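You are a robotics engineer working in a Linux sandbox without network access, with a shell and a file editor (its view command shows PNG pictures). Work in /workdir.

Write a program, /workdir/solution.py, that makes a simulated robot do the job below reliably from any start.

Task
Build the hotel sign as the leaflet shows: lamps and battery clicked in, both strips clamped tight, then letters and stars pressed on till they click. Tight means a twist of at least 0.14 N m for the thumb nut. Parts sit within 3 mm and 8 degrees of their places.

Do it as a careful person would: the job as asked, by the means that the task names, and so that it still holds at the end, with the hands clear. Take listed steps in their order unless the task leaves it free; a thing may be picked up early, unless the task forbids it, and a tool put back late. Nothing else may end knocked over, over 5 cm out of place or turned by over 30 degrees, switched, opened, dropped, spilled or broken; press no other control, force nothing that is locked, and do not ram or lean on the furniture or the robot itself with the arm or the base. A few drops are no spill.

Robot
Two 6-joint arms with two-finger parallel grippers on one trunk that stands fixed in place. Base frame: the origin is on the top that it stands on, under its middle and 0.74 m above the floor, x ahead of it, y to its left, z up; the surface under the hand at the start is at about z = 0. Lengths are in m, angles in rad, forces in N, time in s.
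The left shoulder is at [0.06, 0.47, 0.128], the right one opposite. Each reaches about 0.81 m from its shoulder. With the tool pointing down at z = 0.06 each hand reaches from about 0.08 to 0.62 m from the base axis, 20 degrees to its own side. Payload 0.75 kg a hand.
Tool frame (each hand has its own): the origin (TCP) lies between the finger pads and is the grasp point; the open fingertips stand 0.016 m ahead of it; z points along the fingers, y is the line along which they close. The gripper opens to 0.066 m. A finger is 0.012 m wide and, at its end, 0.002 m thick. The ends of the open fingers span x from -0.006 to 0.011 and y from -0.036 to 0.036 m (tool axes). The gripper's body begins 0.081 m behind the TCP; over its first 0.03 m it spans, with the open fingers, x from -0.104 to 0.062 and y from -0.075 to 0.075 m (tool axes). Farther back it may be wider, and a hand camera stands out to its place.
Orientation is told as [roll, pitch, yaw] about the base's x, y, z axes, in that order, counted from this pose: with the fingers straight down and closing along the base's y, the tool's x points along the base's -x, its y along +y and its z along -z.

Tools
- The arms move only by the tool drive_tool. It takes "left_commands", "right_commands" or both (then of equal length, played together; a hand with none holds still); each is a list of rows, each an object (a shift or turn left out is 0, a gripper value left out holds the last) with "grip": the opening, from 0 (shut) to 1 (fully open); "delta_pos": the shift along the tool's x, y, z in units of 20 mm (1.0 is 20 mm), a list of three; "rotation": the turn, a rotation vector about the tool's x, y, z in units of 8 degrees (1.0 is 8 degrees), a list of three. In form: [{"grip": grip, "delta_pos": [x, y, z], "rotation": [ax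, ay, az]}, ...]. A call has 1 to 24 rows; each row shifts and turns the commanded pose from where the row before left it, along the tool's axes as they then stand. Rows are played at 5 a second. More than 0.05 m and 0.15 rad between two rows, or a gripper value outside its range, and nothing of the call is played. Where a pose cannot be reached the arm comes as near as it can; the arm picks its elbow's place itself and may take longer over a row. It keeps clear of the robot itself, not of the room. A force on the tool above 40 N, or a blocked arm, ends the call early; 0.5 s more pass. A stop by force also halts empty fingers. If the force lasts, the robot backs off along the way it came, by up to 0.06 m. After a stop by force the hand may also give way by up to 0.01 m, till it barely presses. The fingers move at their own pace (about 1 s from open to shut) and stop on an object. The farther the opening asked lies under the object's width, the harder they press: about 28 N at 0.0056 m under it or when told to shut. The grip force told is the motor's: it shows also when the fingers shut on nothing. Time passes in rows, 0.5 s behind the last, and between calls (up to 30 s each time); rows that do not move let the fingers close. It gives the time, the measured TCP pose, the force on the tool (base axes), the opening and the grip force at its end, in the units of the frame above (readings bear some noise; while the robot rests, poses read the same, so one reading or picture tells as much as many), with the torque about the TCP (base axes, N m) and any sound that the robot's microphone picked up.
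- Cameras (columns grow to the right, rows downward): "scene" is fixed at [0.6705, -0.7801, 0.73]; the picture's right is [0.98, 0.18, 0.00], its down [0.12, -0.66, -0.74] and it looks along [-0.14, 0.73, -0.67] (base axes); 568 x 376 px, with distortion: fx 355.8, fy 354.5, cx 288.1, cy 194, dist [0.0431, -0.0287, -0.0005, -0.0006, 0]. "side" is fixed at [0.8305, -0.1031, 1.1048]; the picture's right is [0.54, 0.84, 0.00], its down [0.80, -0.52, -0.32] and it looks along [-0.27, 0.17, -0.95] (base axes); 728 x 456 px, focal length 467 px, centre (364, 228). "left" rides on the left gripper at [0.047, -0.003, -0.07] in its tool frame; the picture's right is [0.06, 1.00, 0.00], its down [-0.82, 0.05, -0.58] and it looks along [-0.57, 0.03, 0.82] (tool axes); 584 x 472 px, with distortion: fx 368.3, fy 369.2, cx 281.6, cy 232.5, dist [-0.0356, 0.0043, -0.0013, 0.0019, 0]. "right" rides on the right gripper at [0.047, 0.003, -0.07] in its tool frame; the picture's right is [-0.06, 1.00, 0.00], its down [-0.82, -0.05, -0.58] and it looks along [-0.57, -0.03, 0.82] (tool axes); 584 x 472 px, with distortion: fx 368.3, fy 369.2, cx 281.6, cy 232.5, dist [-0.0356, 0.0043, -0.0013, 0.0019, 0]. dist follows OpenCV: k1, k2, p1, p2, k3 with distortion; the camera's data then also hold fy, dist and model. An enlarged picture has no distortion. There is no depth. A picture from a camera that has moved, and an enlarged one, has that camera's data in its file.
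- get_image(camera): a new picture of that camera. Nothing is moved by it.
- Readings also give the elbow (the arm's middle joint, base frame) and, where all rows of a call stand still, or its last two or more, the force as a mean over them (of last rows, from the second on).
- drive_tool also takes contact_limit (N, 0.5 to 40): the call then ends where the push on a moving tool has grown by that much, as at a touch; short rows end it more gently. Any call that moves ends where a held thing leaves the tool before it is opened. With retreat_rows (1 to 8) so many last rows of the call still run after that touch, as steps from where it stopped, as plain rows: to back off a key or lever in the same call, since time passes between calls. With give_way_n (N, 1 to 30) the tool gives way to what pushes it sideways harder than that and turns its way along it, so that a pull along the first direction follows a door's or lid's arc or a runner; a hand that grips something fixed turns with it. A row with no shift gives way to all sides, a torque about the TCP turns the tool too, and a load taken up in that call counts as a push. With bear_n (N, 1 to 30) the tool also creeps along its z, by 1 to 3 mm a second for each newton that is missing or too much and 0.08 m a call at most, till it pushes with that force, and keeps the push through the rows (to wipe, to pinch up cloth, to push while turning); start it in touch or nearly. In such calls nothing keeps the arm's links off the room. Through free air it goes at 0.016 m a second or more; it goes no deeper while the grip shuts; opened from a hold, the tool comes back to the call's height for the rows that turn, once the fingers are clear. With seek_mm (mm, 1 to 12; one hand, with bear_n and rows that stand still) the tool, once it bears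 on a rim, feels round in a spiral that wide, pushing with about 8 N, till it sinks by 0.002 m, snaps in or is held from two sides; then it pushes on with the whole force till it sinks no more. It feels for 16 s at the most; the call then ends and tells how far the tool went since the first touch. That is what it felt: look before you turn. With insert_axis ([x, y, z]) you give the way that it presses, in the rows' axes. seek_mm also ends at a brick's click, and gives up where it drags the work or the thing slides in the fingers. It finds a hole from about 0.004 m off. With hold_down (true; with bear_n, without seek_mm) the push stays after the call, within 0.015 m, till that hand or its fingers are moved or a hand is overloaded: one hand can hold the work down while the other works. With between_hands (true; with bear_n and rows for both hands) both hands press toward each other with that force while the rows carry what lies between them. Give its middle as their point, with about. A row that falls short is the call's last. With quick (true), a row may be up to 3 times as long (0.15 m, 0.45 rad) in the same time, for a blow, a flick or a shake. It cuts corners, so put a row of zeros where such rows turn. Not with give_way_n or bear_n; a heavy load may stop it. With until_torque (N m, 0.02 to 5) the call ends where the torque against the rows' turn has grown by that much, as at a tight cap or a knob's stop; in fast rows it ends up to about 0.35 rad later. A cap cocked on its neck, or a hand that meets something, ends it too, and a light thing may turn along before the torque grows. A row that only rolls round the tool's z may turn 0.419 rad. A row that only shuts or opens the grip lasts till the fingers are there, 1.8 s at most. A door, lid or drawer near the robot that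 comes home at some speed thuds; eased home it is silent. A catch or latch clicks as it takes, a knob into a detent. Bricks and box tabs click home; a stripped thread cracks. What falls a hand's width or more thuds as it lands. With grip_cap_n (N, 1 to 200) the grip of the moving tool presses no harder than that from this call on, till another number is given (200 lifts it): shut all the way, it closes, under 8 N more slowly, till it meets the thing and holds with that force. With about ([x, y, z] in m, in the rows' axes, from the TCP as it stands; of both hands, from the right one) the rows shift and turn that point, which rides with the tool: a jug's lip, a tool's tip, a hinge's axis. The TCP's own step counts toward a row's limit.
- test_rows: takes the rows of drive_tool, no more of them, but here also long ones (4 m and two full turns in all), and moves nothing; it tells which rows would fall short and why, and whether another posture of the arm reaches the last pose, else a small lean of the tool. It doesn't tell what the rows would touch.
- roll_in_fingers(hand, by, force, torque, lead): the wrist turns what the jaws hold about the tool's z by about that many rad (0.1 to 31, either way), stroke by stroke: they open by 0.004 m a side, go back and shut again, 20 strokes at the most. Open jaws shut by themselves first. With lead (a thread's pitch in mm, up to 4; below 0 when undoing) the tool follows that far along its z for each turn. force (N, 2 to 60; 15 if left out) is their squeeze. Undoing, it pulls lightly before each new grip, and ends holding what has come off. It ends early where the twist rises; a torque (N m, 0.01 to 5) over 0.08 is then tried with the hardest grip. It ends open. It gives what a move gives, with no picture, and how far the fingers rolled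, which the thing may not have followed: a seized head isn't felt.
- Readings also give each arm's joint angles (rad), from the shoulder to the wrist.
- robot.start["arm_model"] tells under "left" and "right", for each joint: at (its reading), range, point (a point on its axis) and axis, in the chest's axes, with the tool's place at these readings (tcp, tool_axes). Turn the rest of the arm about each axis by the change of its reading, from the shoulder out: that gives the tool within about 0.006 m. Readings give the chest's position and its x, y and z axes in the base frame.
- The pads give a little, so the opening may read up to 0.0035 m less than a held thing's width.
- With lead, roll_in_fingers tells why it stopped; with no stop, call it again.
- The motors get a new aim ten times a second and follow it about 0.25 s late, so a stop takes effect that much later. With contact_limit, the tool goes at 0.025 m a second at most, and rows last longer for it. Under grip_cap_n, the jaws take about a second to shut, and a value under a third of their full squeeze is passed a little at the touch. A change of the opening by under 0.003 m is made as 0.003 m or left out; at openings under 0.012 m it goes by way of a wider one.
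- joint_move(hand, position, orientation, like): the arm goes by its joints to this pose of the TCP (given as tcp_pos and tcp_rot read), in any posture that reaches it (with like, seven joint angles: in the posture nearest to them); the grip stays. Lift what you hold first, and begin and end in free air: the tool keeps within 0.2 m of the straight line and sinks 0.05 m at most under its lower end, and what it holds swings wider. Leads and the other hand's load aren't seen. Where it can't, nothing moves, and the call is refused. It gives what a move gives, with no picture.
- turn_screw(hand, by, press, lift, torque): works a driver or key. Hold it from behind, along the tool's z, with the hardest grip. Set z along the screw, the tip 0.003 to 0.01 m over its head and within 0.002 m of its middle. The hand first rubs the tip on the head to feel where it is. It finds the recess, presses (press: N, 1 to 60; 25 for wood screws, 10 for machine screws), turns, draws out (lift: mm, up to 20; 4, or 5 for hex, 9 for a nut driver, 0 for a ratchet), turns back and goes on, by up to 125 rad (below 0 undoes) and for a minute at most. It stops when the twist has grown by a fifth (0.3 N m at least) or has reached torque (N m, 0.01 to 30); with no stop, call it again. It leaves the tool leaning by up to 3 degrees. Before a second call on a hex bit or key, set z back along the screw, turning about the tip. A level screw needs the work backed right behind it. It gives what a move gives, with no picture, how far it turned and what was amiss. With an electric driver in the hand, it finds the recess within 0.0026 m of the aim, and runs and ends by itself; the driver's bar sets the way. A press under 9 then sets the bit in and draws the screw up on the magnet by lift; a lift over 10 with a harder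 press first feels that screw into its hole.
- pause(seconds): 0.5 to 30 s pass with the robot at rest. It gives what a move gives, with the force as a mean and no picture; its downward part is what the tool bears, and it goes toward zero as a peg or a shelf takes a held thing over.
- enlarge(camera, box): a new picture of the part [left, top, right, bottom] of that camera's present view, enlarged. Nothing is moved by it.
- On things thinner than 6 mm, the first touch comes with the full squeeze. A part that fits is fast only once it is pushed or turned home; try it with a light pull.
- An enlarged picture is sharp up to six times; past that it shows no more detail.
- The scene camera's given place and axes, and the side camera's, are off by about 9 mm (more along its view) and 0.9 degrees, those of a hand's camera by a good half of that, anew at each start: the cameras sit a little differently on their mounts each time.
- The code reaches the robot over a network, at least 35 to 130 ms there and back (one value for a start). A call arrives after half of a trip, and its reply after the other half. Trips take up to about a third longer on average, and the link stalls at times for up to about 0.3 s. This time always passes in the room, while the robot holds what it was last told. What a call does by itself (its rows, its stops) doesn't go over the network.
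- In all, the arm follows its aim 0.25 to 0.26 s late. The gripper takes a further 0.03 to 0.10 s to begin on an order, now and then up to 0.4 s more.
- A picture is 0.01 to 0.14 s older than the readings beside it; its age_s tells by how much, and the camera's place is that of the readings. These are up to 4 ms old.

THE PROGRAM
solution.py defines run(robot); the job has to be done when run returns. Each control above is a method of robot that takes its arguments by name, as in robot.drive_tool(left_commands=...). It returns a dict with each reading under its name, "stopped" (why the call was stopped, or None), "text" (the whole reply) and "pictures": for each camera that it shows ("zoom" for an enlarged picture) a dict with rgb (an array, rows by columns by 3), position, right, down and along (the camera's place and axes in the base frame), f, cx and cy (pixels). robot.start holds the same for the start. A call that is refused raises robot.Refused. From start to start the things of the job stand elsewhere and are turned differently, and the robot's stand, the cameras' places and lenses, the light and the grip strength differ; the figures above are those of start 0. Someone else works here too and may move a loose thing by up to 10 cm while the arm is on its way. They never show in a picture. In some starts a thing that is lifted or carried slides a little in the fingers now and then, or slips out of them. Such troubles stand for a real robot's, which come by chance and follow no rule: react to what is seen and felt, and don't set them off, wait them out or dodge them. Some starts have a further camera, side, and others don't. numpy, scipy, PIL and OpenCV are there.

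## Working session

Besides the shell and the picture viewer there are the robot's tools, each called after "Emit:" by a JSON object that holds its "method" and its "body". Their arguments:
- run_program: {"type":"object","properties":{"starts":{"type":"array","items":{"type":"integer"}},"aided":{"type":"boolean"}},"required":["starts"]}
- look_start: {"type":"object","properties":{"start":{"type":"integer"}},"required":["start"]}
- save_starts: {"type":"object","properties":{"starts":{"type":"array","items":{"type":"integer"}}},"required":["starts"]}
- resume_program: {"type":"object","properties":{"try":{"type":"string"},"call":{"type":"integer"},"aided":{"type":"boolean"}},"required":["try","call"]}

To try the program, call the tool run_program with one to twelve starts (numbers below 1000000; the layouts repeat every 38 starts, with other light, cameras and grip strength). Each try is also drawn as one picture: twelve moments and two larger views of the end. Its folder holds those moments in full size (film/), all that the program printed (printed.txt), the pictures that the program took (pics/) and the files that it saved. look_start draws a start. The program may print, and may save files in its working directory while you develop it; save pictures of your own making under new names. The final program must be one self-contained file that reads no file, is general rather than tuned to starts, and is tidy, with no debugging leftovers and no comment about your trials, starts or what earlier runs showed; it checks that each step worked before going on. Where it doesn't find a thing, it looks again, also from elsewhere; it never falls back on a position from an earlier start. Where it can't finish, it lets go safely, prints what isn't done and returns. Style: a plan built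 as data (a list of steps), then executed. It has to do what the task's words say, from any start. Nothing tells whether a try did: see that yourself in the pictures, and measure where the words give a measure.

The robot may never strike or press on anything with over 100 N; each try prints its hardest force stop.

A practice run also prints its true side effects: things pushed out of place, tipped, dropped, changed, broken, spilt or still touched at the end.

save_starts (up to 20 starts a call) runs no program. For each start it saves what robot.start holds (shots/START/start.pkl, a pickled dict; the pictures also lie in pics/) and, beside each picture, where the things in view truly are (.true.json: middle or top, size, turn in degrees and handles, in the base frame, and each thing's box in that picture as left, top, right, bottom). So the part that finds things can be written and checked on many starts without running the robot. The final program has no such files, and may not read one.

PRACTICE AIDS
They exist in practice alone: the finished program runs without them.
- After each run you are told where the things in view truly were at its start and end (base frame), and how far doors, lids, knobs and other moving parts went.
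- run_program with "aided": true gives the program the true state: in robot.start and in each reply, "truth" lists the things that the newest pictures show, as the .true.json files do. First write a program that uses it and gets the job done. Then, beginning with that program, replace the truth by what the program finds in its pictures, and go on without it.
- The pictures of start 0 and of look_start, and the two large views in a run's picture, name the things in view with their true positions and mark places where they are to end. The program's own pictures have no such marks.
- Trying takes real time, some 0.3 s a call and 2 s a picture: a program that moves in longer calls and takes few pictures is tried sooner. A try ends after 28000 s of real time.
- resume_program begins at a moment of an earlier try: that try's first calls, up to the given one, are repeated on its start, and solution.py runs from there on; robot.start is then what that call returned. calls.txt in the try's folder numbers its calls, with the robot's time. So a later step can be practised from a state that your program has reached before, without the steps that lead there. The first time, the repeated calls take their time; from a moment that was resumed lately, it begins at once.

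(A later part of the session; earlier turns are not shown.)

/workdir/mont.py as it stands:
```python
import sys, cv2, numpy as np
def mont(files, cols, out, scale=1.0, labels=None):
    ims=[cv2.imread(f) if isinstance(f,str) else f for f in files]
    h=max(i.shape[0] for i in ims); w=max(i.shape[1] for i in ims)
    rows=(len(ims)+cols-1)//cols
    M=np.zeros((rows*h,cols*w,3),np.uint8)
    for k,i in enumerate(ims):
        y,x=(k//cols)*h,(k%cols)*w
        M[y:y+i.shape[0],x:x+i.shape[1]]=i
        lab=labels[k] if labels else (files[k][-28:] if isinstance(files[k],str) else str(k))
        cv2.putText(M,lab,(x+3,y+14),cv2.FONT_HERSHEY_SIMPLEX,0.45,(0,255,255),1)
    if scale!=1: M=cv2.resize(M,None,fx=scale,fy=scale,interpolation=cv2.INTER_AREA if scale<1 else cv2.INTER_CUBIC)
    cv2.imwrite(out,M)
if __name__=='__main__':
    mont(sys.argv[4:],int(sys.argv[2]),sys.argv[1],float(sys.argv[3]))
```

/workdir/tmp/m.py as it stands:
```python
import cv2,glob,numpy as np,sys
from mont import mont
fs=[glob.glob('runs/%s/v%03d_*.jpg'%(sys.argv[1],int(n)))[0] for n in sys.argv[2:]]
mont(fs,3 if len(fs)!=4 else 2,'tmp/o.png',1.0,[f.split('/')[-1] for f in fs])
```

Emit:
{"method": "run_program", "body": {"starts": [67,70,73,74,75,38,39,40]}}

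```text
start 67: the program ran to its end; ended at 1490 s after 1107 calls; force stops 0; side effects: none; picture: runs/032_start67/film.png
truly, at the start (base frame, m): light box case middle [0.557, -0.033, 0.024], turned -52.0 degrees; letter strip middle [0.53, -0.343, 0.022], turned 180.0 degrees; star strip middle [0.53, -0.425, 0.022], turned 180.0 degrees; clamp bar middle [0.46, -0.279, 0.02], turned 90.0 degrees; clamp bar middle [0.46, -0.227, 0.02], turned 90.0 degrees; lamp module middle [0.661, 0.263, 0.013], turned -153.0 degrees; lamp module middle [0.392, 0.309, 0.013], turned -97.0 degrees; lamp module middle [0.456, 0.355, 0.013], turned 165.0 degrees; lamp module middle [0.382, 0.423, 0.012], turned -127.0 degrees; battery pack middle [0.564, -0.235, 0.014], turned 14.0 degrees; thumb nut middle [0.65, -0.28, 0.013], turned 90.0 degrees; thumb nut middle [0.65, -0.228, 0.013], turned 90.0 degrees; h-shaped letter middle [0.567, 0.295, 0.013], turned 90.0 degrees; o-shaped letter middle [0.642, 0.215, 0.013], turned 90.0 degrees; t-shaped letter middle [0.629, 0.349, 0.013], turned 161.0 degrees; e-shaped letter middle [0.481, 0.233, 0.013], turned 104.0 degrees
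truly, at the end (base frame, m): light box case middle [0.422, 0.025, 0.024], turned -92.0 degrees; letter strip middle [0.387, 0.027, 0.028], turned -92.0 degrees; star strip middle [0.457, 0.024, 0.028], turned -92.0 degrees; clamp bar middle [0.426, 0.156, 0.031], turned 88.0 degrees; clamp bar middle [0.416, -0.106, 0.031], turned -92.0 degrees; lamp module middle [0.458, 0.054, 0.013], turned 87.0 degrees; lamp module middle [0.389, 0.103, 0.013], turned -93.0 degrees; lamp module middle [0.387, 0.027, 0.013], turned -93.0 degrees; lamp module middle [0.384, -0.049, 0.013], turned 88.0 degrees; battery pack middle [0.454, -0.038, 0.014], turned -92.0 degrees; thumb nut middle [0.427, 0.156, 0.042], turned 1.0 degrees; thumb nut middle [0.417, -0.106, 0.042], turned 144.0 degrees; h-shaped letter middle [0.39, 0.119, 0.034], turned -92.0 degrees; o-shaped letter middle [0.388, 0.073, 0.034], turned -92.0 degrees; t-shaped letter middle [0.387, 0.027, 0.034], turned -92.0 degrees; e-shaped letter middle [0.385, -0.019, 0.034], turned -92.0 degrees
click in a lamp: the lamp isn't where it was
press on the star: the star isn't where it was
press on the star: the arm was stopped on its way: stopped in row 5 (left hand): the held thing left the tool; the commanded pose is now the measured one
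DONE

start 70: the program ran to its end; ended at 1320 s after 1004 calls; force stops 0; side effects: none; picture: runs/032_start70/film.png
truly, at the start (base frame, m): light box case middle [0.466, -0.037, 0.024], turned 30.0 degrees; letter strip middle [0.48, -0.393, 0.022], turned 180.0 degrees; star strip middle [0.48, -0.475, 0.022], turned 180.0 degrees; clamp bar middle [0.425, -0.331, 0.02], turned -105.0 degrees; clamp bar middle [0.41, -0.277, 0.02], turned 90.0 degrees; lamp module middle [0.353, 0.153, 0.013], turned 105.0 degrees; lamp module middle [0.371, 0.27, 0.013], turned 178.0 degrees; lamp module middle [0.309, 0.318, 0.01], turned 28.0 degrees; lamp module middle [0.387, 0.308, 0.013], turned 13.0 degrees; battery pack middle [0.513, -0.308, 0.014], turned 91.0 degrees; thumb nut middle [0.576, -0.324, 0.013], turned -17.0 degrees; thumb nut middle [0.6, -0.278, 0.013], turned 90.0 degrees; h-shaped letter middle [0.517, 0.245, 0.013], turned 90.0 degrees; o-shaped letter middle [0.612, 0.133, 0.013], turned 100.0 degrees; t-shaped letter middle [0.605, 0.283, 0.013], turned -29.0 degrees; e-shaped letter middle [0.339, 0.218, 0.013], turned -155.0 degrees
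truly, at the end (base frame, m): light box case middle [0.395, -0.046, 0.024], turned 92.0 degrees; letter strip middle [0.43, -0.045, 0.028], turned 92.0 degrees; star strip middle [0.36, -0.047, 0.028], turned 92.0 degrees; clamp bar middle [0.398, -0.177, 0.031], turned -89.0 degrees; clamp bar middle [0.392, 0.084, 0.031], turned -88.0 degrees; lamp module middle [0.428, 0.03, 0.013], turned 92.0 degrees; lamp module middle [0.43, -0.046, 0.013], turned -88.0 degrees; lamp module middle [0.361, -0.077, 0.013], turned 92.0 degrees; lamp module middle [0.432, -0.121, 0.013], turned 92.0 degrees; battery pack middle [0.358, 0.015, 0.014], turned 92.0 degrees; thumb nut middle [0.399, -0.177, 0.042], turned 48.0 degrees; thumb nut middle [0.392, 0.084, 0.042], turned -169.0 degrees; h-shaped letter middle [0.433, -0.137, 0.034], turned -88.0 degrees; o-shaped letter middle [0.432, -0.091, 0.034], turned 92.0 degrees; t-shaped letter middle [0.43, -0.045, 0.034], turned 92.0 degrees; e-shaped letter middle [0.429, 0.001, 0.034], turned 91.0 degrees
DONE

start 73: the program ran to its end; ended at 1331 s after 977 calls; force stops 0; side effects: none; picture: runs/032_start73/film.png
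truly, at the start (base frame, m): light box case middle [0.54, -0.007, 0.024], turned -112.0 degrees; letter strip middle [0.53, -0.343, 0.022], turned 180.0 degrees; star strip middle [0.53, -0.425, 0.022], turned 180.0 degrees; clamp bar middle [0.46, -0.279, 0.02], turned 90.0 degrees; clamp bar middle [0.46, -0.227, 0.02], turned 90.0 degrees; lamp module middle [0.394, 0.237, 0.013], turned 61.0 degrees; lamp module middle [0.393, 0.363, 0.012], turned 9.0 degrees; lamp module middle [0.364, 0.418, 0.007], turned -109.0 degrees; lamp module middle [0.491, 0.423, 0.013], turned -23.0 degrees; battery pack middle [0.568, -0.257, 0.014], turned 25.0 degrees; thumb nut middle [0.65, -0.28, 0.013], turned 90.0 degrees; thumb nut middle [0.631, -0.22, 0.013], turned -63.0 degrees; h-shaped letter middle [0.616, 0.334, 0.013], turned -127.0 degrees; o-shaped letter middle [0.657, 0.224, 0.013], turned 51.0 degrees; t-shaped letter middle [0.64, 0.401, 0.013], turned 2.0 degrees; e-shaped letter middle [0.558, 0.234, 0.013], turned 163.0 degrees
truly, at the end (base frame, m): light box case middle [0.426, 0.045, 0.024], turned -105.0 degrees; letter strip middle [0.393, 0.054, 0.028], turned -105.0 degrees; star strip middle [0.459, 0.035, 0.028], turned -105.0 degrees; clamp bar middle [0.459, 0.172, 0.031], turned -105.0 degrees; clamp bar middle [0.392, -0.081, 0.031], turned -105.0 degrees; lamp module middle [0.467, 0.065, 0.013], turned 75.0 degrees; lamp module middle [0.411, 0.127, 0.013], turned -105.0 degrees; lamp module middle [0.372, -0.019, 0.013], turned -105.0 degrees; lamp module middle [0.392, 0.054, 0.013], turned 75.0 degrees; battery pack middle [0.443, -0.024, 0.014], turned 75.0 degrees; thumb nut middle [0.46, 0.171, 0.042], turned -44.0 degrees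; thumb nut middle [0.392, -0.082, 0.042], turned -46.0 degrees; h-shaped letter middle [0.417, 0.143, 0.034], turned -105.0 degrees; o-shaped letter middle [0.405, 0.099, 0.034], turned 75.0 degrees; t-shaped letter middle [0.393, 0.054, 0.034], turned -105.0 degrees; e-shaped letter middle [0.381, 0.01, 0.034], turned -105.0 degrees
DONE

start 74: the program ran to its end; ended at 1453 s after 1073 calls; force stops 0; side effects: none; picture: runs/032_start74/film.png
truly, at the start (base frame, m): light box case middle [0.521, -0.13, 0.024], turned 32.0 degrees; letter strip middle [0.53, -0.443, 0.022], turned 180.0 degrees; star strip middle [0.53, -0.525, 0.022], turned 180.0 degrees; clamp bar middle [0.46, -0.379, 0.02], turned 90.0 degrees; clamp bar middle [0.46, -0.327, 0.02], turned 90.0 degrees; lamp module middle [0.455, 0.132, 0.013], turned -179.0 degrees; lamp module middle [0.342, 0.214, 0.007], turned -93.0 degrees; lamp module middle [0.391, 0.297, 0.013], turned -98.0 degrees; lamp module middle [0.483, 0.319, 0.013], turned -44.0 degrees; battery pack middle [0.569, -0.329, 0.014], turned -154.0 degrees; thumb nut middle [0.574, -0.389, 0.013], turned 54.0 degrees; thumb nut middle [0.618, -0.384, 0.013], turned 30.0 degrees; h-shaped letter middle [0.56, 0.254, 0.013], turned -169.0 degrees; o-shaped letter middle [0.642, 0.115, 0.013], turned 90.0 degrees; t-shaped letter middle [0.643, 0.309, 0.013], turned -113.0 degrees; e-shaped letter middle [0.584, 0.164, 0.013], turned 151.0 degrees
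truly, at the end (base frame, m): light box case middle [0.453, -0.167, 0.024], turned -38.0 degrees; letter strip middle [0.432, -0.194, 0.028], turned -38.0 degrees; star strip middle [0.475, -0.14, 0.028], turned -38.0 degrees; clamp bar middle [0.556, -0.247, 0.031], turned -38.0 degrees; clamp bar middle [0.35, -0.088, 0.031], turned -38.0 degrees; lamp module middle [0.451, -0.121, 0.013], turned 142.0 degrees; lamp module middle [0.492, -0.242, 0.013], turned 142.0 degrees; lamp module middle [0.432, -0.195, 0.013], turned 142.0 degrees; lamp module middle [0.372, -0.148, 0.013], turned 143.0 degrees; battery pack middle [0.524, -0.178, 0.014], turned -37.0 degrees; thumb nut middle [0.35, -0.087, 0.042], turned 69.0 degrees; thumb nut middle [0.557, -0.247, 0.042], turned 36.0 degrees; h-shaped letter middle [0.359, -0.138, 0.034], turned 142.0 degrees; o-shaped letter middle [0.395, -0.166, 0.034], turned 142.0 degrees; t-shaped letter middle [0.432, -0.194, 0.034], turned -38.0 degrees; e-shaped letter middle [0.468, -0.222, 0.034], turned -38.0 degrees
press on the star: the star has slipped
DONE

start 75: the program ran to its end; ended at 1329 s after 980 calls; force stops 0; side effects: none; picture: runs/032_start75/film.png
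truly, at the start (base frame, m): light box case middle [0.471, 0.017, 0.024], turned 102.0 degrees; letter strip middle [0.53, -0.293, 0.022], turned 180.0 degrees; star strip middle [0.53, -0.375, 0.022], turned 180.0 degrees; clamp bar middle [0.393, -0.227, 0.016], turned -104.0 degrees; clamp bar middle [0.46, -0.177, 0.02], turned 90.0 degrees; lamp module middle [0.386, 0.241, 0.013], turned -53.0 degrees; lamp module middle [0.341, 0.373, 0.007], turned 104.0 degrees; lamp module middle [0.465, 0.369, 0.013], turned 4.0 degrees; lamp module middle [0.502, 0.46, 0.013], turned 78.0 degrees; battery pack middle [0.585, -0.205, 0.014], turned 90.0 degrees; thumb nut middle [0.65, -0.23, 0.013], turned 90.0 degrees; thumb nut middle [0.65, -0.178, 0.013], turned 90.0 degrees; h-shaped letter middle [0.567, 0.345, 0.013], turned 90.0 degrees; o-shaped letter middle [0.646, 0.232, 0.013], turned -127.0 degrees; t-shaped letter middle [0.642, 0.425, 0.013], turned 90.0 degrees; e-shaped letter middle [0.553, 0.227, 0.013], turned 90.0 degrees
truly, at the end (base frame, m): light box case middle [0.423, 0.04, 0.024], turned 85.0 degrees; letter strip middle [0.458, 0.037, 0.028], turned 85.0 degrees; star strip middle [0.388, 0.043, 0.028], turned 85.0 degrees; clamp bar middle [0.434, 0.17, 0.031], turned -95.0 degrees; clamp bar middle [0.412, -0.09, 0.031], turned -95.0 degrees; lamp module middle [0.457, 0.037, 0.013], turned 85.0 degrees; lamp module middle [0.385, 0.013, 0.013], turned 85.0 degrees; lamp module middle [0.451, -0.039, 0.013], turned 85.0 degrees; lamp module middle [0.464, 0.113, 0.013], turned 85.0 degrees; battery pack middle [0.393, 0.105, 0.014], turned 85.0 degrees; thumb nut middle [0.411, -0.091, 0.042], turned 109.0 degrees; thumb nut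 middle [0.434, 0.17, 0.042], turned 138.0 degrees; h-shaped letter middle [0.45, -0.055, 0.034], turned -95.0 degrees; o-shaped letter middle [0.454, -0.009, 0.034], turned -95.0 degrees; t-shaped letter middle [0.458, 0.037, 0.034], turned 85.0 degrees; e-shaped letter middle [0.462, 0.083, 0.034], turned 85.0 degrees
DONE

start 38: the program ran to its end; ended at 1491 s after 1116 calls; force stops 0; side effects: none; picture: runs/032_start38/film.png
truly, at the start (base frame, m): light box case middle [0.547, 0.026, 0.024], turned 162.0 degrees; letter strip middle [0.53, -0.343, 0.022], turned 180.0 degrees; star strip middle [0.53, -0.425, 0.022], turned 180.0 degrees; clamp bar middle [0.46, -0.279, 0.02], turned 90.0 degrees; clamp bar middle [0.46, -0.227, 0.02], turned 90.0 degrees; lamp module middle [0.469, 0.162, 0.01], turned -167.0 degrees; lamp module middle [0.35, 0.291, 0.007], turned -51.0 degrees; lamp module middle [0.504, 0.389, 0.013], turned -68.0 degrees; lamp module middle [0.342, 0.385, 0.007], turned 113.0 degrees; battery pack middle [0.585, -0.255, 0.014], turned 90.0 degrees; thumb nut middle [0.65, -0.28, 0.013], turned 90.0 degrees; thumb nut middle [0.65, -0.228, 0.013], turned 90.0 degrees; h-shaped letter middle [0.628, 0.43, 0.011], turned -15.0 degrees; o-shaped letter middle [0.683, 0.167, 0.011], turned 69.0 degrees; t-shaped letter middle [0.588, 0.37, 0.013], turned 90.0 degrees; e-shaped letter middle [0.57, 0.177, 0.013], turned -61.0 degrees
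truly, at the end (base frame, m): light box case middle [0.467, 0.01, 0.024], turned -93.0 degrees; letter strip middle [0.432, 0.013, 0.028], turned -93.0 degrees; star strip middle [0.502, 0.008, 0.028], turned -93.0 degrees; clamp bar middle [0.474, 0.141, 0.031], turned -93.0 degrees; clamp bar middle [0.461, -0.12, 0.031], turned -93.0 degrees; lamp module middle [0.504, 0.038, 0.013], turned -93.0 degrees; lamp module middle [0.433, 0.012, 0.013], turned -93.0 degrees; lamp module middle [0.436, 0.088, 0.013], turned 87.0 degrees; lamp module middle [0.428, -0.064, 0.013], turned 87.0 degrees; battery pack middle [0.499, -0.053, 0.014], turned 87.0 degrees; thumb nut middle [0.474, 0.141, 0.042], turned 85.0 degrees; thumb nut middle [0.461, -0.121, 0.042], turned 87.0 degrees; h-shaped letter middle [0.437, 0.104, 0.034], turned -93.0 degrees; o-shaped letter middle [0.435, 0.058, 0.034], turned -94.0 degrees; t-shaped letter middle [0.432, 0.013, 0.034], turned -94.0 degrees; e-shaped letter middle [0.43, -0.033, 0.034], turned -93.0 degrees
DONE

start 39: the program ran to its end; ended at 2139 s after 1763 calls; force stops 1, the hardest at 40 N; side effects: hotel E is still touched; picture: runs/032_start39/film.png
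truly, at the start (base frame, m): light box case middle [0.543, -0.051, 0.024], turned 26.0 degrees; letter strip middle [0.543, -0.338, 0.022], turned -179.0 degrees; star strip middle [0.544, -0.42, 0.022], turned -179.0 degrees; clamp bar middle [0.472, -0.275, 0.02], turned 91.0 degrees; clamp bar middle [0.472, -0.223, 0.02], turned 91.0 degrees; lamp module middle [0.395, 0.164, 0.011], turned -146.0 degrees; lamp module middle [0.456, 0.3, 0.013], turned -113.0 degrees; lamp module middle [0.414, 0.395, 0.013], turned -152.0 degrees; lamp module middle [0.35, 0.421, 0.007], turned -120.0 degrees; battery pack middle [0.618, -0.23, 0.014], turned 63.0 degrees; thumb nut middle [0.556, -0.224, 0.013], turned -98.0 degrees; thumb nut middle [0.679, -0.229, 0.013], turned 123.0 degrees; h-shaped letter middle [0.544, 0.359, 0.013], turned 91.0 degrees; o-shaped letter middle [0.652, 0.249, 0.013], turned 106.0 degrees; t-shaped letter middle [0.657, 0.332, 0.013], turned -4.0 degrees; e-shaped letter middle [0.633, 0.161, 0.011], turned 76.0 degrees
truly, at the end (base frame, m): light box case middle [0.396, -0.006, 0.024], turned -81.0 degrees; letter strip middle [0.361, -0.012, 0.028], turned -81.0 degrees; star strip middle [0.43, -0.001, 0.028], turned -81.0 degrees; clamp bar middle [0.376, 0.123, 0.031], turned -81.0 degrees; clamp bar middle [0.415, -0.136, 0.031], turned -81.0 degrees; lamp module middle [0.373, -0.087, 0.013], turned -81.0 degrees; lamp module middle [0.361, -0.012, 0.013], turned 99.0 degrees; lamp module middle [0.35, 0.063, 0.013], turned 99.0 degrees; lamp module middle [0.426, 0.028, 0.013], turned -82.0 degrees; battery pack middle [0.44, -0.062, 0.014], turned 99.0 degrees; thumb nut middle [0.376, 0.123, 0.042], turned 109.0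 degrees; thumb nut middle [0.416, -0.136, 0.042], turned 145.0 degrees; h-shaped letter middle [0.347, 0.079, 0.034], turned -81.0 degrees; o-shaped letter middle [0.354, 0.033, 0.034], turned 98.0 degrees; t-shaped letter middle [0.361, -0.012, 0.034], turned -82.0 degrees; e-shaped letter middle [0.375, -0.101, 0.046], turned -84.0 degrees
lay on the star strip: the star strip has slipped
press on the H: the H isn't where it was
press on the L: the L has slipped
press on the L: the L hasn't come down on its seat
press on the L: the L isn't where it was
press on the L: the L isn't where it seemed to be
press on the L: the L doesn't go on
press on the L: the case can't be made out
press on the L: the L doesn't go on
press on the L: the L has slid in the fingers
FAILED at 21 press on the L

start 40: the program ran to its end; ended at 1381 s after 993 calls; force stops 0; side effects: none; picture: runs/032_start40/film.png
truly, at the start (base frame, m): light box case middle [0.54, -0.031, 0.024], turned -16.0 degrees; letter strip middle [0.53, -0.393, 0.022], turned 180.0 degrees; star strip middle [0.53, -0.475, 0.022], turned 180.0 degrees; clamp bar middle [0.46, -0.329, 0.02], turned 90.0 degrees; clamp bar middle [0.4, -0.276, 0.017], turned -89.0 degrees; lamp module middle [0.386, 0.148, 0.013], turned 179.0 degrees; lamp module middle [0.342, 0.288, 0.007], turned 169.0 degrees; lamp module middle [0.416, 0.247, 0.013], turned 55.0 degrees; lamp module middle [0.357, 0.353, 0.007], turned -15.0 degrees; battery pack middle [0.557, -0.306, 0.014], turned -101.0 degrees; thumb nut middle [0.65, -0.33, 0.013], turned 90.0 degrees; thumb nut middle [0.65, -0.278, 0.013], turned 90.0 degrees; h-shaped letter middle [0.567, 0.245, 0.013], turned 90.0 degrees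; o-shaped letter middle [0.65, 0.191, 0.013], turned -94.0 degrees; t-shaped letter middle [0.629, 0.315, 0.013], turned 1.0 degrees; e-shaped letter middle [0.549, 0.111, 0.011], turned -90.0 degrees
truly, at the end (base frame, m): light box case middle [0.416, -0.034, 0.024], turned -95.0 degrees; letter strip middle [0.381, -0.03, 0.028], turned -95.0 degrees; star strip middle [0.45, -0.037, 0.028], turned -95.0 degrees; clamp bar middle [0.428, 0.097, 0.031], turned 85.0 degrees; clamp bar middle [0.405, -0.164, 0.031], turned 85.0 degrees; lamp module middle [0.387, 0.045, 0.013], turned -95.0 degrees; lamp module middle [0.381, -0.031, 0.013], turned -95.0 degrees; lamp module middle [0.375, -0.107, 0.013], turned 85.0 degrees; lamp module middle [0.453, -0.007, 0.013], turned 85.0 degrees; battery pack middle [0.445, -0.099, 0.014], turned -95.0 degrees; thumb nut middle [0.427, 0.097, 0.042], turned -40.0 degrees; thumb nut middle [0.405, -0.164, 0.042], turned 126.0 degrees; h-shaped letter middle [0.388, 0.061, 0.034], turned -95.0 degrees; o-shaped letter middle [0.385, 0.016, 0.034], turned -95.0 degrees; t-shaped letter middle [0.381, -0.03, 0.034], turned -95.0 degrees; e-shaped letter middle [0.377, -0.076, 0.034], turned -95.0 degrees
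DONE
```

```bash
cd /workdir; grep -n "find" runs/032_start39/log.txt | cut -c1-400 | head -20;  awk '/STEP 20/,0' runs/032_start39/log.txt | grep -v "^     " | cut -c1-200 | head -90
```

```text
2:  find {'leaflet': 1} leaflet [291 -97  29  94  61]
5:  find {'case': 1} case [544 -34  13  24   4]
14:  find {'leaflet': 1} leaflet [281 -64   7  92  59]
34:  find {'board': 2} board [531 289  -1  -1   0] | board [ 541 -328    2    1    0]
35:  find {'letter strip': 1, 'star strip': 1} letter strip [ 540 -337   18 -179    1] | star strip [ 540 -419   17 -179    1]
36:  find {'bar': 2, 'battery': 1, 'nut': 2, 'lamp': 4, 'H': 1, 'O': 1, 'T': 1, 'E': 1, 'L': 1, 'star': 3} bar [ 469 -274   18   91    0] | battery [ 612 -226    7   63    1] | bar [ 468 -219   14   91   11] | lamp [415 390   6  27   0] | lamp [456 293   6  66   0] | lamp [393 160   2  35  13] | H [544 352   5  89   1] | lamp [351 415   0  59   0] | T [658 324   6  -4   0] | O [652 241   5 106   0
401:  find {'star strip': 1} 
402:  find {'star strip': 1} 
405:  find {'star strip': 1} 
406:  find {'star strip': 1} 
409:  find {'star strip': 1} 
410:  find {'star strip': 1} 
413:  find {'star strip': 1} 
414:  find {'star strip': 1} 
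417:  find {'star strip': 1} 
418:  find {'star strip': 1} 
423:  find {'star strip': 1} star strip [ 563  -29    0 -105    1]
802:  find {'H': 1} H [472 367   7  85   2]
1067:  find {'L': 1} L [362 208  31 -79  92]
1249:  find {'L': 1} L [368 -93  23   9  57]
STEP 20 press on the E call 932 t 1266.5 cpu 221 MB 257
  route E [633 153   6  76  11] ('left', 'lean', 32, 'open', 44, 'tip', [-3, -2, 7], 'elbow 0.74')
  thing 0.63 [632.2 146.    8.6  74.5   1.5] change [-6.4 -1.1  3.6 -1.3 10.1 -1.2] v301
  route E [632 146   9  75   1] ('left', 'lean', 27, 'open', 44, 'tip', [-3, -2, 7], 'elbow 0.70')
  thing 0.69 [633.  148.7   9.4  76.   11.9] change [  2.8  -0.    0.8  -0.4 -11.7   1.6] v302
  route E [633 149   9  76  12] ('left', 'lean', 34, 'open', 44, 'tip', [-3, -2, 7], 'elbow 0.75')
  thing 0.62 [632.3 146.9   8.9  75.    1.7] change [-2.   0.2 -0.1  0.3 10.7 -1.1] v303
  thing 0.73 [633.4 148.3   8.6  75.6   8.7] change [ 1.6 -0.6 -0.3  3.  -6.4  0.7] v304
  load 0.74 K [-4.6 -4.2 22.4] v305
  onward 3.7 ([312, 243, 0, -80, 0], 'REST', 'lean', 32, 'elbow 1.51') tip [-2.4 -3.9 10.9] firm [inf]
  route E [313 242   0 -80   0] ('left', 'lean', 15, 'open', 55, 'tip', [-9, 0, 6], 'elbow 2.10')
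  thing 0.83 [314.1 242.2   1.6 -79.4   0.5] change [ 0.1  0.9  1.6 -0.4  0.3  0.4] v306
  thing 0.83 [314.6 241.2   0.3 -79.3   1.5] change [ 1.1  0.3 -1.3 -0.8  0.6  0.1] v307
  load 0.85 K [11.5  0.1 21.5] v308
  onward 0.4 ([366, -62, 27, -83, 0], 'SEAT', 'lean', 15, 'elbow 0.75') tip [-8.8  0.1  3.9] firm [0.]
  sight 0.77 rel [-14.7  -0.1  78.1   0.9   0.3   0.2] K [11.3  0.1 21.6] case 0.82 [395.1 -12.6   0.  -82.5   0.2] v309
  sight 0.77 rel [ 0.1 -0.1 23.4 -0.3  0.1 -0.4] K [11.2  0.1 21.6] case 0.81 [395.2 -12.4  -0.2 -82.5   0.1] v310
  sight 0.71 rel [ 1.7  0.3  9.7 -0.3 -0.1 -0.1] K [11.3 -0.  21.6] case 0.78 [395.2 -12.    0.1 -82.4   0.2] v311
  sight 0.67 rel [-0.8  0.1  7.8 -0.3  0.7  0.2] K [11.2 -0.1 21.6] case 0.77 [395.3 -11.7   0.2 -82.4   0.1] v312
  sight 0.66 rel [-0.3  0.3 12.4 -0.2  0.8 -0.1] K [11.3 -0.1 21.5] case 0.79 [395.1 -11.9  -0.  -82.5   0.1] v313
  sight 0.74 rel [ 2.2  1.5 14.3  0.3  0.1 -0.1] K [11.2 -0.1 21.6] case 0.80 [395.4 -12.2   0.1 -82.4   0.1] v314
  sight 0.70 rel [ 0.8  0.3 13.9 -0.   0.5 -0.1] K [11.2 -0.1 21.5] case 0.79 [395.3 -12.1   0.1 -82.4   0.1] v315
  sight 0.66 rel [-0.1 -1.   6.9 -0.3  1.3  0. ] K [11.2 -0.1 21.6] case 0.75 [395.4 -12.    0.1 -82.4   0. ] v316
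  KEPT E [ 46. -35.  27.   0.   0.] v317
STEP 21 press on the L call 990 t 1338.2 cpu 230 MB 257
  route L [561 219   5  73   0] ('left', 'lean', 8, 'open', 55, 'tip', [-11, 0, 6], 'elbow 0.72')
  thing 0.79 [561.2 215.9   6.7  71.9   0.6] change [-2.9 -1.2  1.4 -0.9 -0.  -0.7] v318
  thing 0.84 [560.9 216.4   5.8  72.1   0.3] change [ 0.4  0.6 -0.9  0.5 -0.2  0.2] v319
  load 0.87 K [-6.5  0.1 18.9] v320
  onward 3.6 ([312, 218, 0, 160, 0], 'REST', 'lean', 7, 'elbow 1.91') tip [-10.   -0.1   4.7] firm [0.]
  route L [313 216   0 160   0] ('left', 'lean', 28, 'open', 55, 'tip', [-9, 0, 7], 'elbow 1.37')
  thing 0.80 [312.4 218.1   0.7 159.8   1.2] change [ 1.3 -1.8  0.7 -0.1 -1.2 -0.2] v321
  thing 0.90 [312.1 217.7   0.3 159.8   0.3] change [ 0.1  0.5 -0.4  0.3  1.4  0. ] v322
!!! TROUBLE in see_load the L has slipped v323
   case 0.82 [393.5  -9.6   0.2 -82.5   0.1] err [ 0.1 -0.5  1.2 -2.2  1.8 -0.3] v324
  find {'L': 1} L [362 208  31 -79  92]
  shots v325
  confirm L True 0.76 [365.8 203.4  25.7 -82.2  90. ] v326
  route L [362 200  23 -85  92] ('left', 'lean', -37, 'open', 25, 'tip', [-12, -1, 8], 'elbow 2.00')
  thing 0.66 [361.4 199.2  22.1 -85.6  92.3] change [ 0.8 -1.4  0.7  0.1 -0.4  0.3] v327
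  thing 0.59 [361.2 199.1  21.7 -85.5  91.8] change [ 0.1 -0.4  0.3 -0.4  0.1  0. ] v328
  load 0.58 K [ -4.8 -12.   23.2] v329
  onward 5.5 ([312, 293, 4, 0, 12], 'REST', 'lean', 44, 'elbow 2.29') tip [-11.8   1.7  11.8] firm [inf]
  route L [315 294   0   0   0] ('left', 'lean', 28, 'open', 55, 'tip', [-9, 0, 7], 'elbow 2.34')
  thing 0.73 [315.9 290.6  11.6  -1.   10.7] change [ 1.2 -3.1 11.6 -6.4 -8.6 -1.1] v330
  route L [316 291  12  -1  11] ('left', 'lean', 31, 'open', 55, 'tip', [-10, 0, 6], 'elbow 2.41')
  thing 0.63 [314.4 291.3   6.4  -1.5   0.9] change [-2.2  1.2 -4.8  6.5  7.9 -0.5] v331
  route L [314 291   6  -1   1] ('left', 'lean', 29, 'open', 55, 'tip', [-9, 0, 7], 'elbow 2.35')
  thing 0.73 [315.7 292.   11.1  -0.9   9.4] change [ 1.3  0.8  4.6 -1.  -8.5  0.6] v332
  thing 0.71 [315.8 291.3   6.1  -1.2   8.7] change [-0.7 -0.7 -5.   0.8  0.6 -0.4] v333
  load 0.76 K [10.3 -3.1 26. ] v334
  onward 1.3 ([371, -105, 27, -82, 0], 'SEAT', 'lean', 25, 'elbow 0.74') tip [-10.1  -3.1   6.9] firm [0.]
  sight 0.67 rel [-21.6  -1.9  81.6  -0.   -0.2  -0.4] K [10.  -2.9 26.2] case 0.82 [395.5 -11.7  -0.2 -82.4   0.1] v335
  sight 0.62 rel [-3.7  0.1 15.6 -0.7  1.3 -0. ] K [ 9.8 -2.9 26.3] case 0.74 [395.3 -12.6   0.1 -82.4   0.2] v336
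  sight 0.74 rel [ 0.   0.8 12.5 -0.5  0.2  0.3] K [ 9.7 -2.8 26.4] case 0.75 [394.6 -12.2   0.2 -82.4   0.3] v337
  sight 0.78 rel [ 1.   0.3 12.  -0.6  0.1 -0.1] K [ 9.5 -2.7 26.5] case 0.75 [394.5 -12.3   0.1 -82.3   0.2] v338
  sight 0.79 rel [ 1.2 -0.1 11.7 -1.   0.3  0. ] K [ 9.4 -2.7 26.6] case 0.74 [394.4 -12.2  -0.  -82.2   0.2] v339
  sight 0.85 rel [-2.9 -1.   5.5 -1.2 -0.   0. ] K [ 7.9 -2.3 25.4] case 0.74 [394.8 -12.    0.1 -82.    0.4] v340
  sight 0.86 rel [-3.3 -0.8  5.7 -1.2 -0.   0.2] K [ 8.  -2.2 25.3] case 0.74 [394.4 -12.1  -0.  -82.    0.2] v341
  sight 0.86 rel [-1.3  0.   9.1 -1.  -0.4  0.3] K [ 8.  -2.2 25.3] case 0.75 [394.6 -12.3   0.1 -81.9   0.2] v342
  sight 0.87 rel [ 0.5  0.7 11.  -0.5 -0.9 -0.2] K [ 8.  -2.2 25.3] case 0.74 [394.2 -12.    0.1 -81.9   0.2] v343
  sight 0.86 rel [ 2.2  0.7  6.1 -0.9 -1.1 -0. ] K [ 8.  -2.2 25.2] case 0.73 [394.3 -12.4   0.  -81.9   0.3] v344
  sight 0.86 rel [ 1.5  0.5  6.1 -0.8 -1.  -0.1] K [ 8.1 -2.2 25.2] case 0.73 [394.3 -12.2   0.1 -81.8   0.2] v345
  sight 0.86 rel [ 1.   0.5  6.1 -0.8 -0.9 -0.1] K [ 8.1 -2.2 25.2] case 0.74 [394.1 -11.9  -0.1 -81.8   0.2] v346
  sight 0.87 rel [-2.   0.4  5.9 -1.   0.   0.4] K [ 8.1 -2.2 25.2] case 0.74 [393.4 -12.5   0.2 -81.9   0.2] v347
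  sight 0.87 rel [ 0.7 -1.1 12.7 -1.2 -0.1 -0.1] K [ 8.  -2.2 25.2] case 0.76 [393.8 -12.4  -0.1 -81.8   0. ] v348
  sight 0.86 rel [ 1.4  0.6 14.6 -0.7 -0.3 -0.2] K [ 8.1 -2.2 25.2] case 0.75 [394.  -12.5   0.1 -81.9   0.1] v349
  sight 0.86 rel [ 1.3  1.6  6.  -0.9  0.1 -0.1] K [ 8.  -2.2 25.1] case 0.73 [393.2 -12.6  -0.  -81.9   0.1] v350
  sight 0.86 rel [ 1.1  1.5  5.9 -0.9  0.  -0. ] K [ 8.1 -2.2 25.1] case 0.73 [393.2 -12.5   0.2 -81.9   0.2] v351
  sight 0.86 rel [ 0.8  1.3  6.  -0.9  0.2 -0.1] K [ 8.1 -2.2 25. ] case 0.73 [393.9 -11.8  -0.  -81.8   0.1] v352
  sight 0.86 rel [-1.9  1.   8.7 -1.   1.  -0.3] K [ 8.1 -2.2 25. ] case 0.74 [393.4 -12.2  -0.1 -81.8   0. ] v353
  sight 0.86 rel [-0.4  1.6  9.6 -1.   0.7  0. ] K [ 8.1 -2.2 25. ] case 0.74 [393.5 -12.4   0.1 -81.9   0. ] v354
  sight 0.86 rel [ 1.6  2.6 12.7 -0.8  0.3  0.1] K [ 8.1 -2.2 25. ] case 0.74 [393.4 -12.4  -0.2 -81.9   0. ] v355
  sight 0.86 rel [ 2.   1.8 13.7 -0.9  0.3 -0.3] K [ 8.  -2.2 25. ] case 0.74 [393.6 -12.5   0.2 -81.8   0.1] v356
  sight 0.86 rel [ 0.5  0.9 13.2 -1.3  0.7 -0.1] K [ 8.1 -2.2 25. ] case 0.75 [393.5 -12.3  -0.1 -81.9   0. ] v357
  sight 0.86 rel [ 1.3  2.8 14.3 -0.7  0.5 -0.1] K [ 8.1 -2.2 25. ] case 0.73 [393.7 -12.4  -0.1 -81.9   0. ] v358
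  sight 0.86 rel [ 0.4  2.   5.9 -1.2  1.  -0. ] K [ 8.  -2.2 24.9] case 0.73 [393.4 -12.4  -0.  -81.8   0.2] v359
  sight 0.86 rel [ 0.2  1.9  5.9 -0.9  0.8 -0.1] K [ 8.  -2.2 24.9] case 0.74 [393.6 -12.    0.  -81.8   0.2] v360
  sight 0.86 rel [-0.   1.8  5.7 -0.9  0.9 -0. ] K [ 8.  -2.2 24.9] case 0.74 [393.3 -12.4  -0.  -81.8   0.1] v361
  sight 0.86 rel [-2.9 -0.7  6.2 -1.8  1.7  0.3] K [ 8.  -2.2 24.9] case 0.73 [393.1 -12.4  -0.1 -81.9   0.1] v362
  sight 0.86 rel [-0.1 -1.9 12.8 -1.9  1.3 -0. ] K [ 8.  -2.1 24.9] case 0.75 [393.3 -12.7   0.1 -81.9   0.1] v363
  sight 0.87 rel [ 1.1  0.9 14.1 -1.2  1.  -0.1] K [ 8.  -2.2 25. ] case 0.73 [392.8 -12.2  -0.1 -81.8   0.1] v364
  sight 0.86 rel [ 0.7 -1.7 14.  -1.7  1.1 -0.1] K [ 8.  -2.1 24.9] case 0.75 [392.9 -12.5   0.1 -81.8   0.1] v365
  sight 0.86 rel [ 0.9 -1.6 14.1 -1.7  1.1 -0. ] K [ 8.  -2.1 24.9] case 0.75 [393.  -12.5   0.  -81.8   0.1] v366
  sight 0.87 rel [ 1.   0.9 14.2 -1.3  1.1  0.3] K [ 8.  -2.2 25. ] case 0.74 [393.2 -12.5  -0.1 -81.8   0. ] v367
  sight 0.86 rel [ 1.1  0.5  5.7 -1.7  1.3  0.2] K [ 8.  -2.1 25. ] case 0.73 [393.3 -12.6   0.  -81.8   0.1] v368
  sight 0.86 rel [ 0.9  0.3  5.7 -1.6  1.2  0.2] K [ 7.9 -2.1 25. ] case 0.73 [393.2 -12.3   0.  -81.8   0.1] v369
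  sight 0.86 rel [ 0.6  0.6  5.6 -1.7  1.3  0.2] K [ 7.9 -2.1 25. ] case 0.74 [393.  -12.6  -0.  -81.8   0.1] v370
  sight 0.86 rel [-1.4  0.1  9.2 -1.6  2.  -0. ] K [ 7.9 -2.1 25. ] case 0.75 [393.1 -12.5   0.1 -81.8   0. ] v371
  sight 0.86 rel [-0.8  0.4 12.5 -1.5  1.9 -0.1] K [ 7.9 -2.1 25.1] case 0.74 [393.6 -11.9   0.1 -81.7   0.1] v372
```

View /workdir/runs/032_start39/film.png

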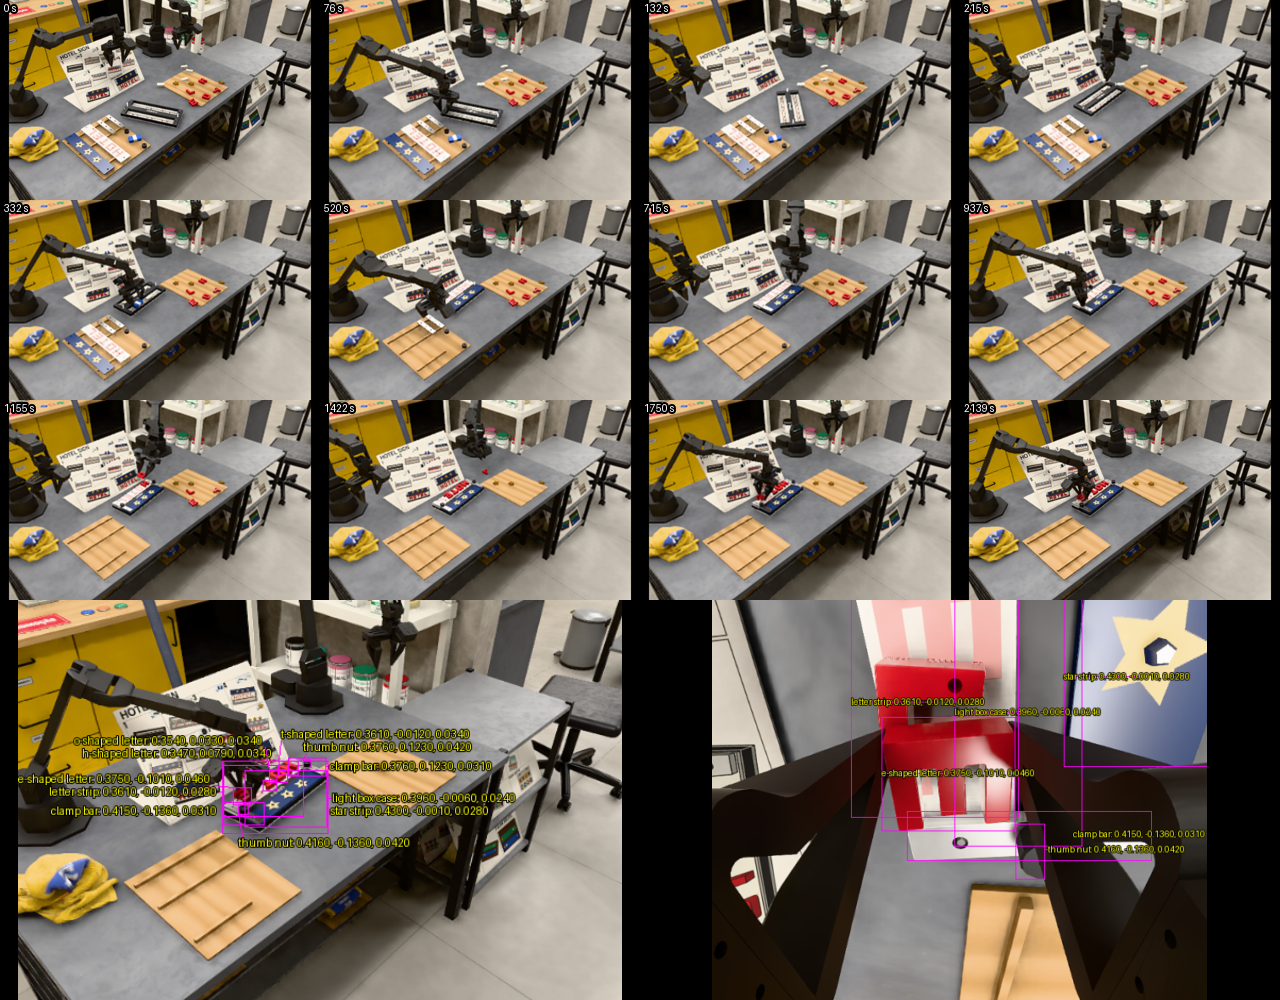

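```bash
cd /workdir && export PYTHONPATH=$PYTHONPATH:. && awk '/STEP 21/,0' runs/032_start39/log.txt | grep -v "^     " | cut -c1-170 | awk '/sight/{n++; if(n>3) next} !/sight/{n=0} {print}' | sed -n 28,100p; python3 tmp/m.py 032_start39 326 329 330 334 336 340
```

```text
  onward 1.3 ([371, -105, 27, -82, 0], 'SEAT', 'lean', 25, 'elbow 0.74') tip [-10.1  -3.1   6.9] firm [0.]
  sight 0.67 rel [-21.6  -1.9  81.6  -0.   -0.2  -0.4] K [10.  -2.9 26.2] case 0.82 [395.5 -11.7  -0.2 -82.4   0.1] v335
  sight 0.62 rel [-3.7  0.1 15.6 -0.7  1.3 -0. ] K [ 9.8 -2.9 26.3] case 0.74 [395.3 -12.6   0.1 -82.4   0.2] v336
  sight 0.74 rel [ 0.   0.8 12.5 -0.5  0.2  0.3] K [ 9.7 -2.8 26.4] case 0.75 [394.6 -12.2   0.2 -82.4   0.3] v337
!!! TROUBLE in see_laid the L hasn't come down on its seat v388
   case 0.81 [394.8 -11.7  -0.  -82.2   0.1] err [-0.2 -0.6  1.3 -2.2  1.8 -0.8] v389
  shots v390
  route L [ 369 -105   24  -81    1] ('right', 'lean', 1, 'open', 55, 'tip', [-11, 0, 5], 'elbow 1.17')
!!! TROUBLE in see_thing the L isn't where it was v391
   case 0.83 [395.5 -11.7   0.2 -82.4   0.2] err [-0.2 -0.6  1.3 -2.1  1.7 -0.8] v392
  find {'L': 1} L [368 -93  23   9  57]
  shots v393
  confirm L True 0.71 [368.8 -95.5  24.6   8.5  68.1] v394
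  route L [ 367  -85   29 -158  116] None
  confirm L False 0.45 [ 366.5  -85.1   29.  -158.   116.2] v395
!!! TROUBLE in pick the L isn't where it seemed to be v396
   case 0.84 [396.6 -11.8   0.2 -82.4   0.1] err [-0.2 -0.6  1.3 -2.1  1.7 -0.8] v397
  find {'L': 1} L [367 -65  29 -82   0]
  shots v398
  confirm L True 0.71 [366.7 -62.4  27.9 -82.2   0.4] v399
  route L [367 -62  28 -82   0] ('right', 'lean', 0, 'open', 55, 'tip', [-11, 0, 5], 'elbow 0.99')
  thing 0.70 [366.7 -63.   28.  -82.4   0.4] change [ 0.6 -0.1  0.1 -0.3 -0.2 -0.2] v400
  thing 0.66 [366.8 -63.5  27.  -82.3   0.1] change [ 0.5 -0.  -1.1 -0.2  0.3  0.1] v401
  load 0.50 K [13.7 -0.1 19. ] v402
  onward 0.3 ([374, -108, 27, -82, 0], 'SEAT', 'lean', 4, 'elbow 1.10') tip [-9.7  0.1  3.4] firm [0.]
  sight 0.66 rel [-6.  10.  69.1 -2.9 -1.2 -0.3] K [14.5 -0.7 16.7] case 0.84 [396.5 -14.3   0.3 -82.1   0.1] v403
  sight 0.58 rel [ 3.6  1.2 29.8 -0.3 -0.3  0. ] K [14.7 -0.6 16.6] case 0.77 [395.9 -13.5  -0.  -82.3   0.1] v404
  sight 0.54 rel [-0.2  2.  21.5  0.3  0.2 -0.4] K [14.6 -0.7 16.7] case 0.76 [395.7 -13.6  -0.2 -82.2   0.1] v405
!!! TROUBLE in enter the L doesn't go on v489
  onward 5.0 ([430, -29, 28, 67, 0], 'REST', 'lean', 11, 'elbow 0.99') tip [-9.3 -1.1  0.2] firm [inf]
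   case 0.72 [396.2 -14.3   0.  -83.    0.1] err [-0.3 -0.2  0.6 -2.3  1.9 -0.1] v490
  shots v491
  route L [435 -30  27  67   0] ('right', 'lean', 8, 'open', 55, 'tip', [-11, 0, 6], 'elbow 0.88')
  thing 0.73 [433.7 -24.4  33.5  66.9  11.8] change [  4.5   3.4   6.5   3.8 -11.2   0.1] v492
  route L [434 -24  33  67  12] ('right', 'lean', 12, 'open', 55, 'tip', [-11, 0, 5], 'elbow 0.91')
  thing 0.69 [434.2 -25.1  33.5  66.7  12.6] change [-0.5 -0.7  0.2  0.2 -0.8 -0.2] v493
  thing 0.64 [433.  -28.5  22.2  67.5   0.3] change [ -5.8  -1.1 -10.3  -3.7  11.8   0.8] v494
  route L [433 -29  22  68   0] ('right', 'lean', 8, 'open', 55, 'tip', [-11, 0, 6], 'elbow 0.89')
  thing 0.68 [433.2 -29.2  23.2  67.3   0.3] change [-0.6 -0.4  1.  -0.5  0.2 -0.2] v495
  thing 0.65 [433.4 -29.5  21.6  66.9   0.5] change [-0.1 -0.3 -1.6  0.8  0.  -0.4] v496
  load 0.68 K [17.2 -0.4 20.3] v497
  onward 2.5 ([300, -420, 0, 0, 0], 'REST', 'lean', 5, 'elbow 2.36') tip [-13.4   1.4   3.7] firm [inf]
  route L [ 300 -421    0    0    0] ('right', 'lean', 8, 'open', 55, 'tip', [-11, 0, 6], 'elbow 2.39')
  thing 0.85 [ 306.3 -420.1    1.7   -4.2    5.7] change [ 5.8  0.5  1.7  4.3 -3.7 -4.3] v498
  route L [ 306 -420    2   -4    6] ('right', 'lean', -6, 'open', 55, 'tip', [-11, 0, 5], 'elbow 2.31')
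  thing 0.77 [ 303.7 -421.9    3.    -4.     0.3] change [-2.4 -1.9  1.6 -4.4  3.3  0.3] v499
  thing 0.68 [ 303.3 -421.7    0.9   -4.6    1. ] change [-0.4  0.1 -2.1 -1.   0.5 -0.7] v500
  load 0.70 K [-7.7 -0.5 19.2] v501
  onward 0.1 ([373, -110, 27, -83, 0], 'SEAT', 'lean', -1, 'elbow 1.20') tip [-11.7   0.7   3.6] firm [0.]
   case 0.09 None err [-0.3 -0.2  0.6 -2.3  1.9 -0.1] v502
!!! TROUBLE in sight the case can't be made out v503
  onward 1.5 ([300, -420, 0, 0, 0], 'REST', 'lean', 2, 'elbow 2.26') tip [-11.8   0.8   3.7] firm [0.]
   case 0.75 [396.6 -14.5  -0.  -83.1   0. ] err [-0.3 -0.2  0.6 -2.2  1.9 -0.1] v504
  shots v505
  route L [ 299 -420    0    0    0] ('right', 'lean', 0, 'open', 55, 'tip', [-11, 0, 5], 'elbow 2.27')
  thing 0.75 [ 300.2 -418.8    3.7   -0.     0.6] change [ 1.1  1.   3.7 -0.3 -0.4 -0. ] v506
  thing 0.67 [ 299.7 -419.4    1.1   -0.6    0.8] change [-0.5 -0.5 -2.6 -0.4  0.8 -0.6] v507
  load 0.72 K [-8.  -0.6 18.8] v508
  onward 0.1 ([373, -110, 27, -83, 0], 'SEAT', 'lean', -1, 'elbow 1.20') tip [-12.    0.7   3.2] firm [0.]
  sight 0.58 rel [ 2.4  0.  74.5  0.1  2.1 -0.5] K [-7.7 -0.6 20. ] case 0.09 [396.5 -14.3   0.6 -82.9   0.4] v509
  sight 0.58 rel [-0.1  0.4 23.3 -0.3  1.3 -0.2] K [-7.7 -0.6 20.3] case 0.54 [396.5 -14.1   0.2 -83.    0.2] v510
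  sight 0.63 rel [-0.1 -0.3 14.8 -0.5 -0.7 -0. ] K [-7.7 -0.7 20.2] case 0.55 [396.6 -14.9   0.1 -83.    0.2] v511
!!! TROUBLE in enter the L doesn't go on v579
  onward 1.6 ([300, -420, 0, 0, 0], 'REST', 'lean', -3, 'elbow 2.32') tip [-12.6   0.7   0.5] firm [inf]
   case 0.75 [396.4 -14.5  -0.  -83.2   0. ] err [-0.3 -0.4  0.8 -2.3  1.8 -0. ] v580
  shots v581
  route L [ 301 -417    0    0    0] ('right', 'lean', 0, 'open', 55, 'tip', [-11, 0, 5], 'elbow 2.27')
  thing 0.75 [ 302.1 -419.8    3.5   -2.5    0.7] change [ 1.5 -3.3  3.5 -0.6 -0.5 -2.2] v582
  thing 0.69 [ 301.6 -420.5    1.4   -3.1    0.6] change [-0.5 -0.7 -2.1 -0.   0.7 -0.6] v583
  load 0.71 K [-7.3 -0.4 18.9] v584
  onward 0.0 ([373, -110, 27, -83, 0], 'SEAT', 'lean', -1, 'elbow 1.21') tip [-11.3   0.7   3.4] firm [0.]
  sight 0.71 rel [ 2.7  0.1 74.8  0.4 -1.6  0.3] K [-7.4 -0.5 18.9] case 0.08 [396.4 -14.5   0.7 -82.9   0.4] v585
  sight 0.58 rel [ 0.9 -0.1 23.2 -0.4 -0.3  0.1] K [-7.5 -0.4 19.1] case 0.59 [396.7 -15.1   0.3 -83.    0.3] v586
```

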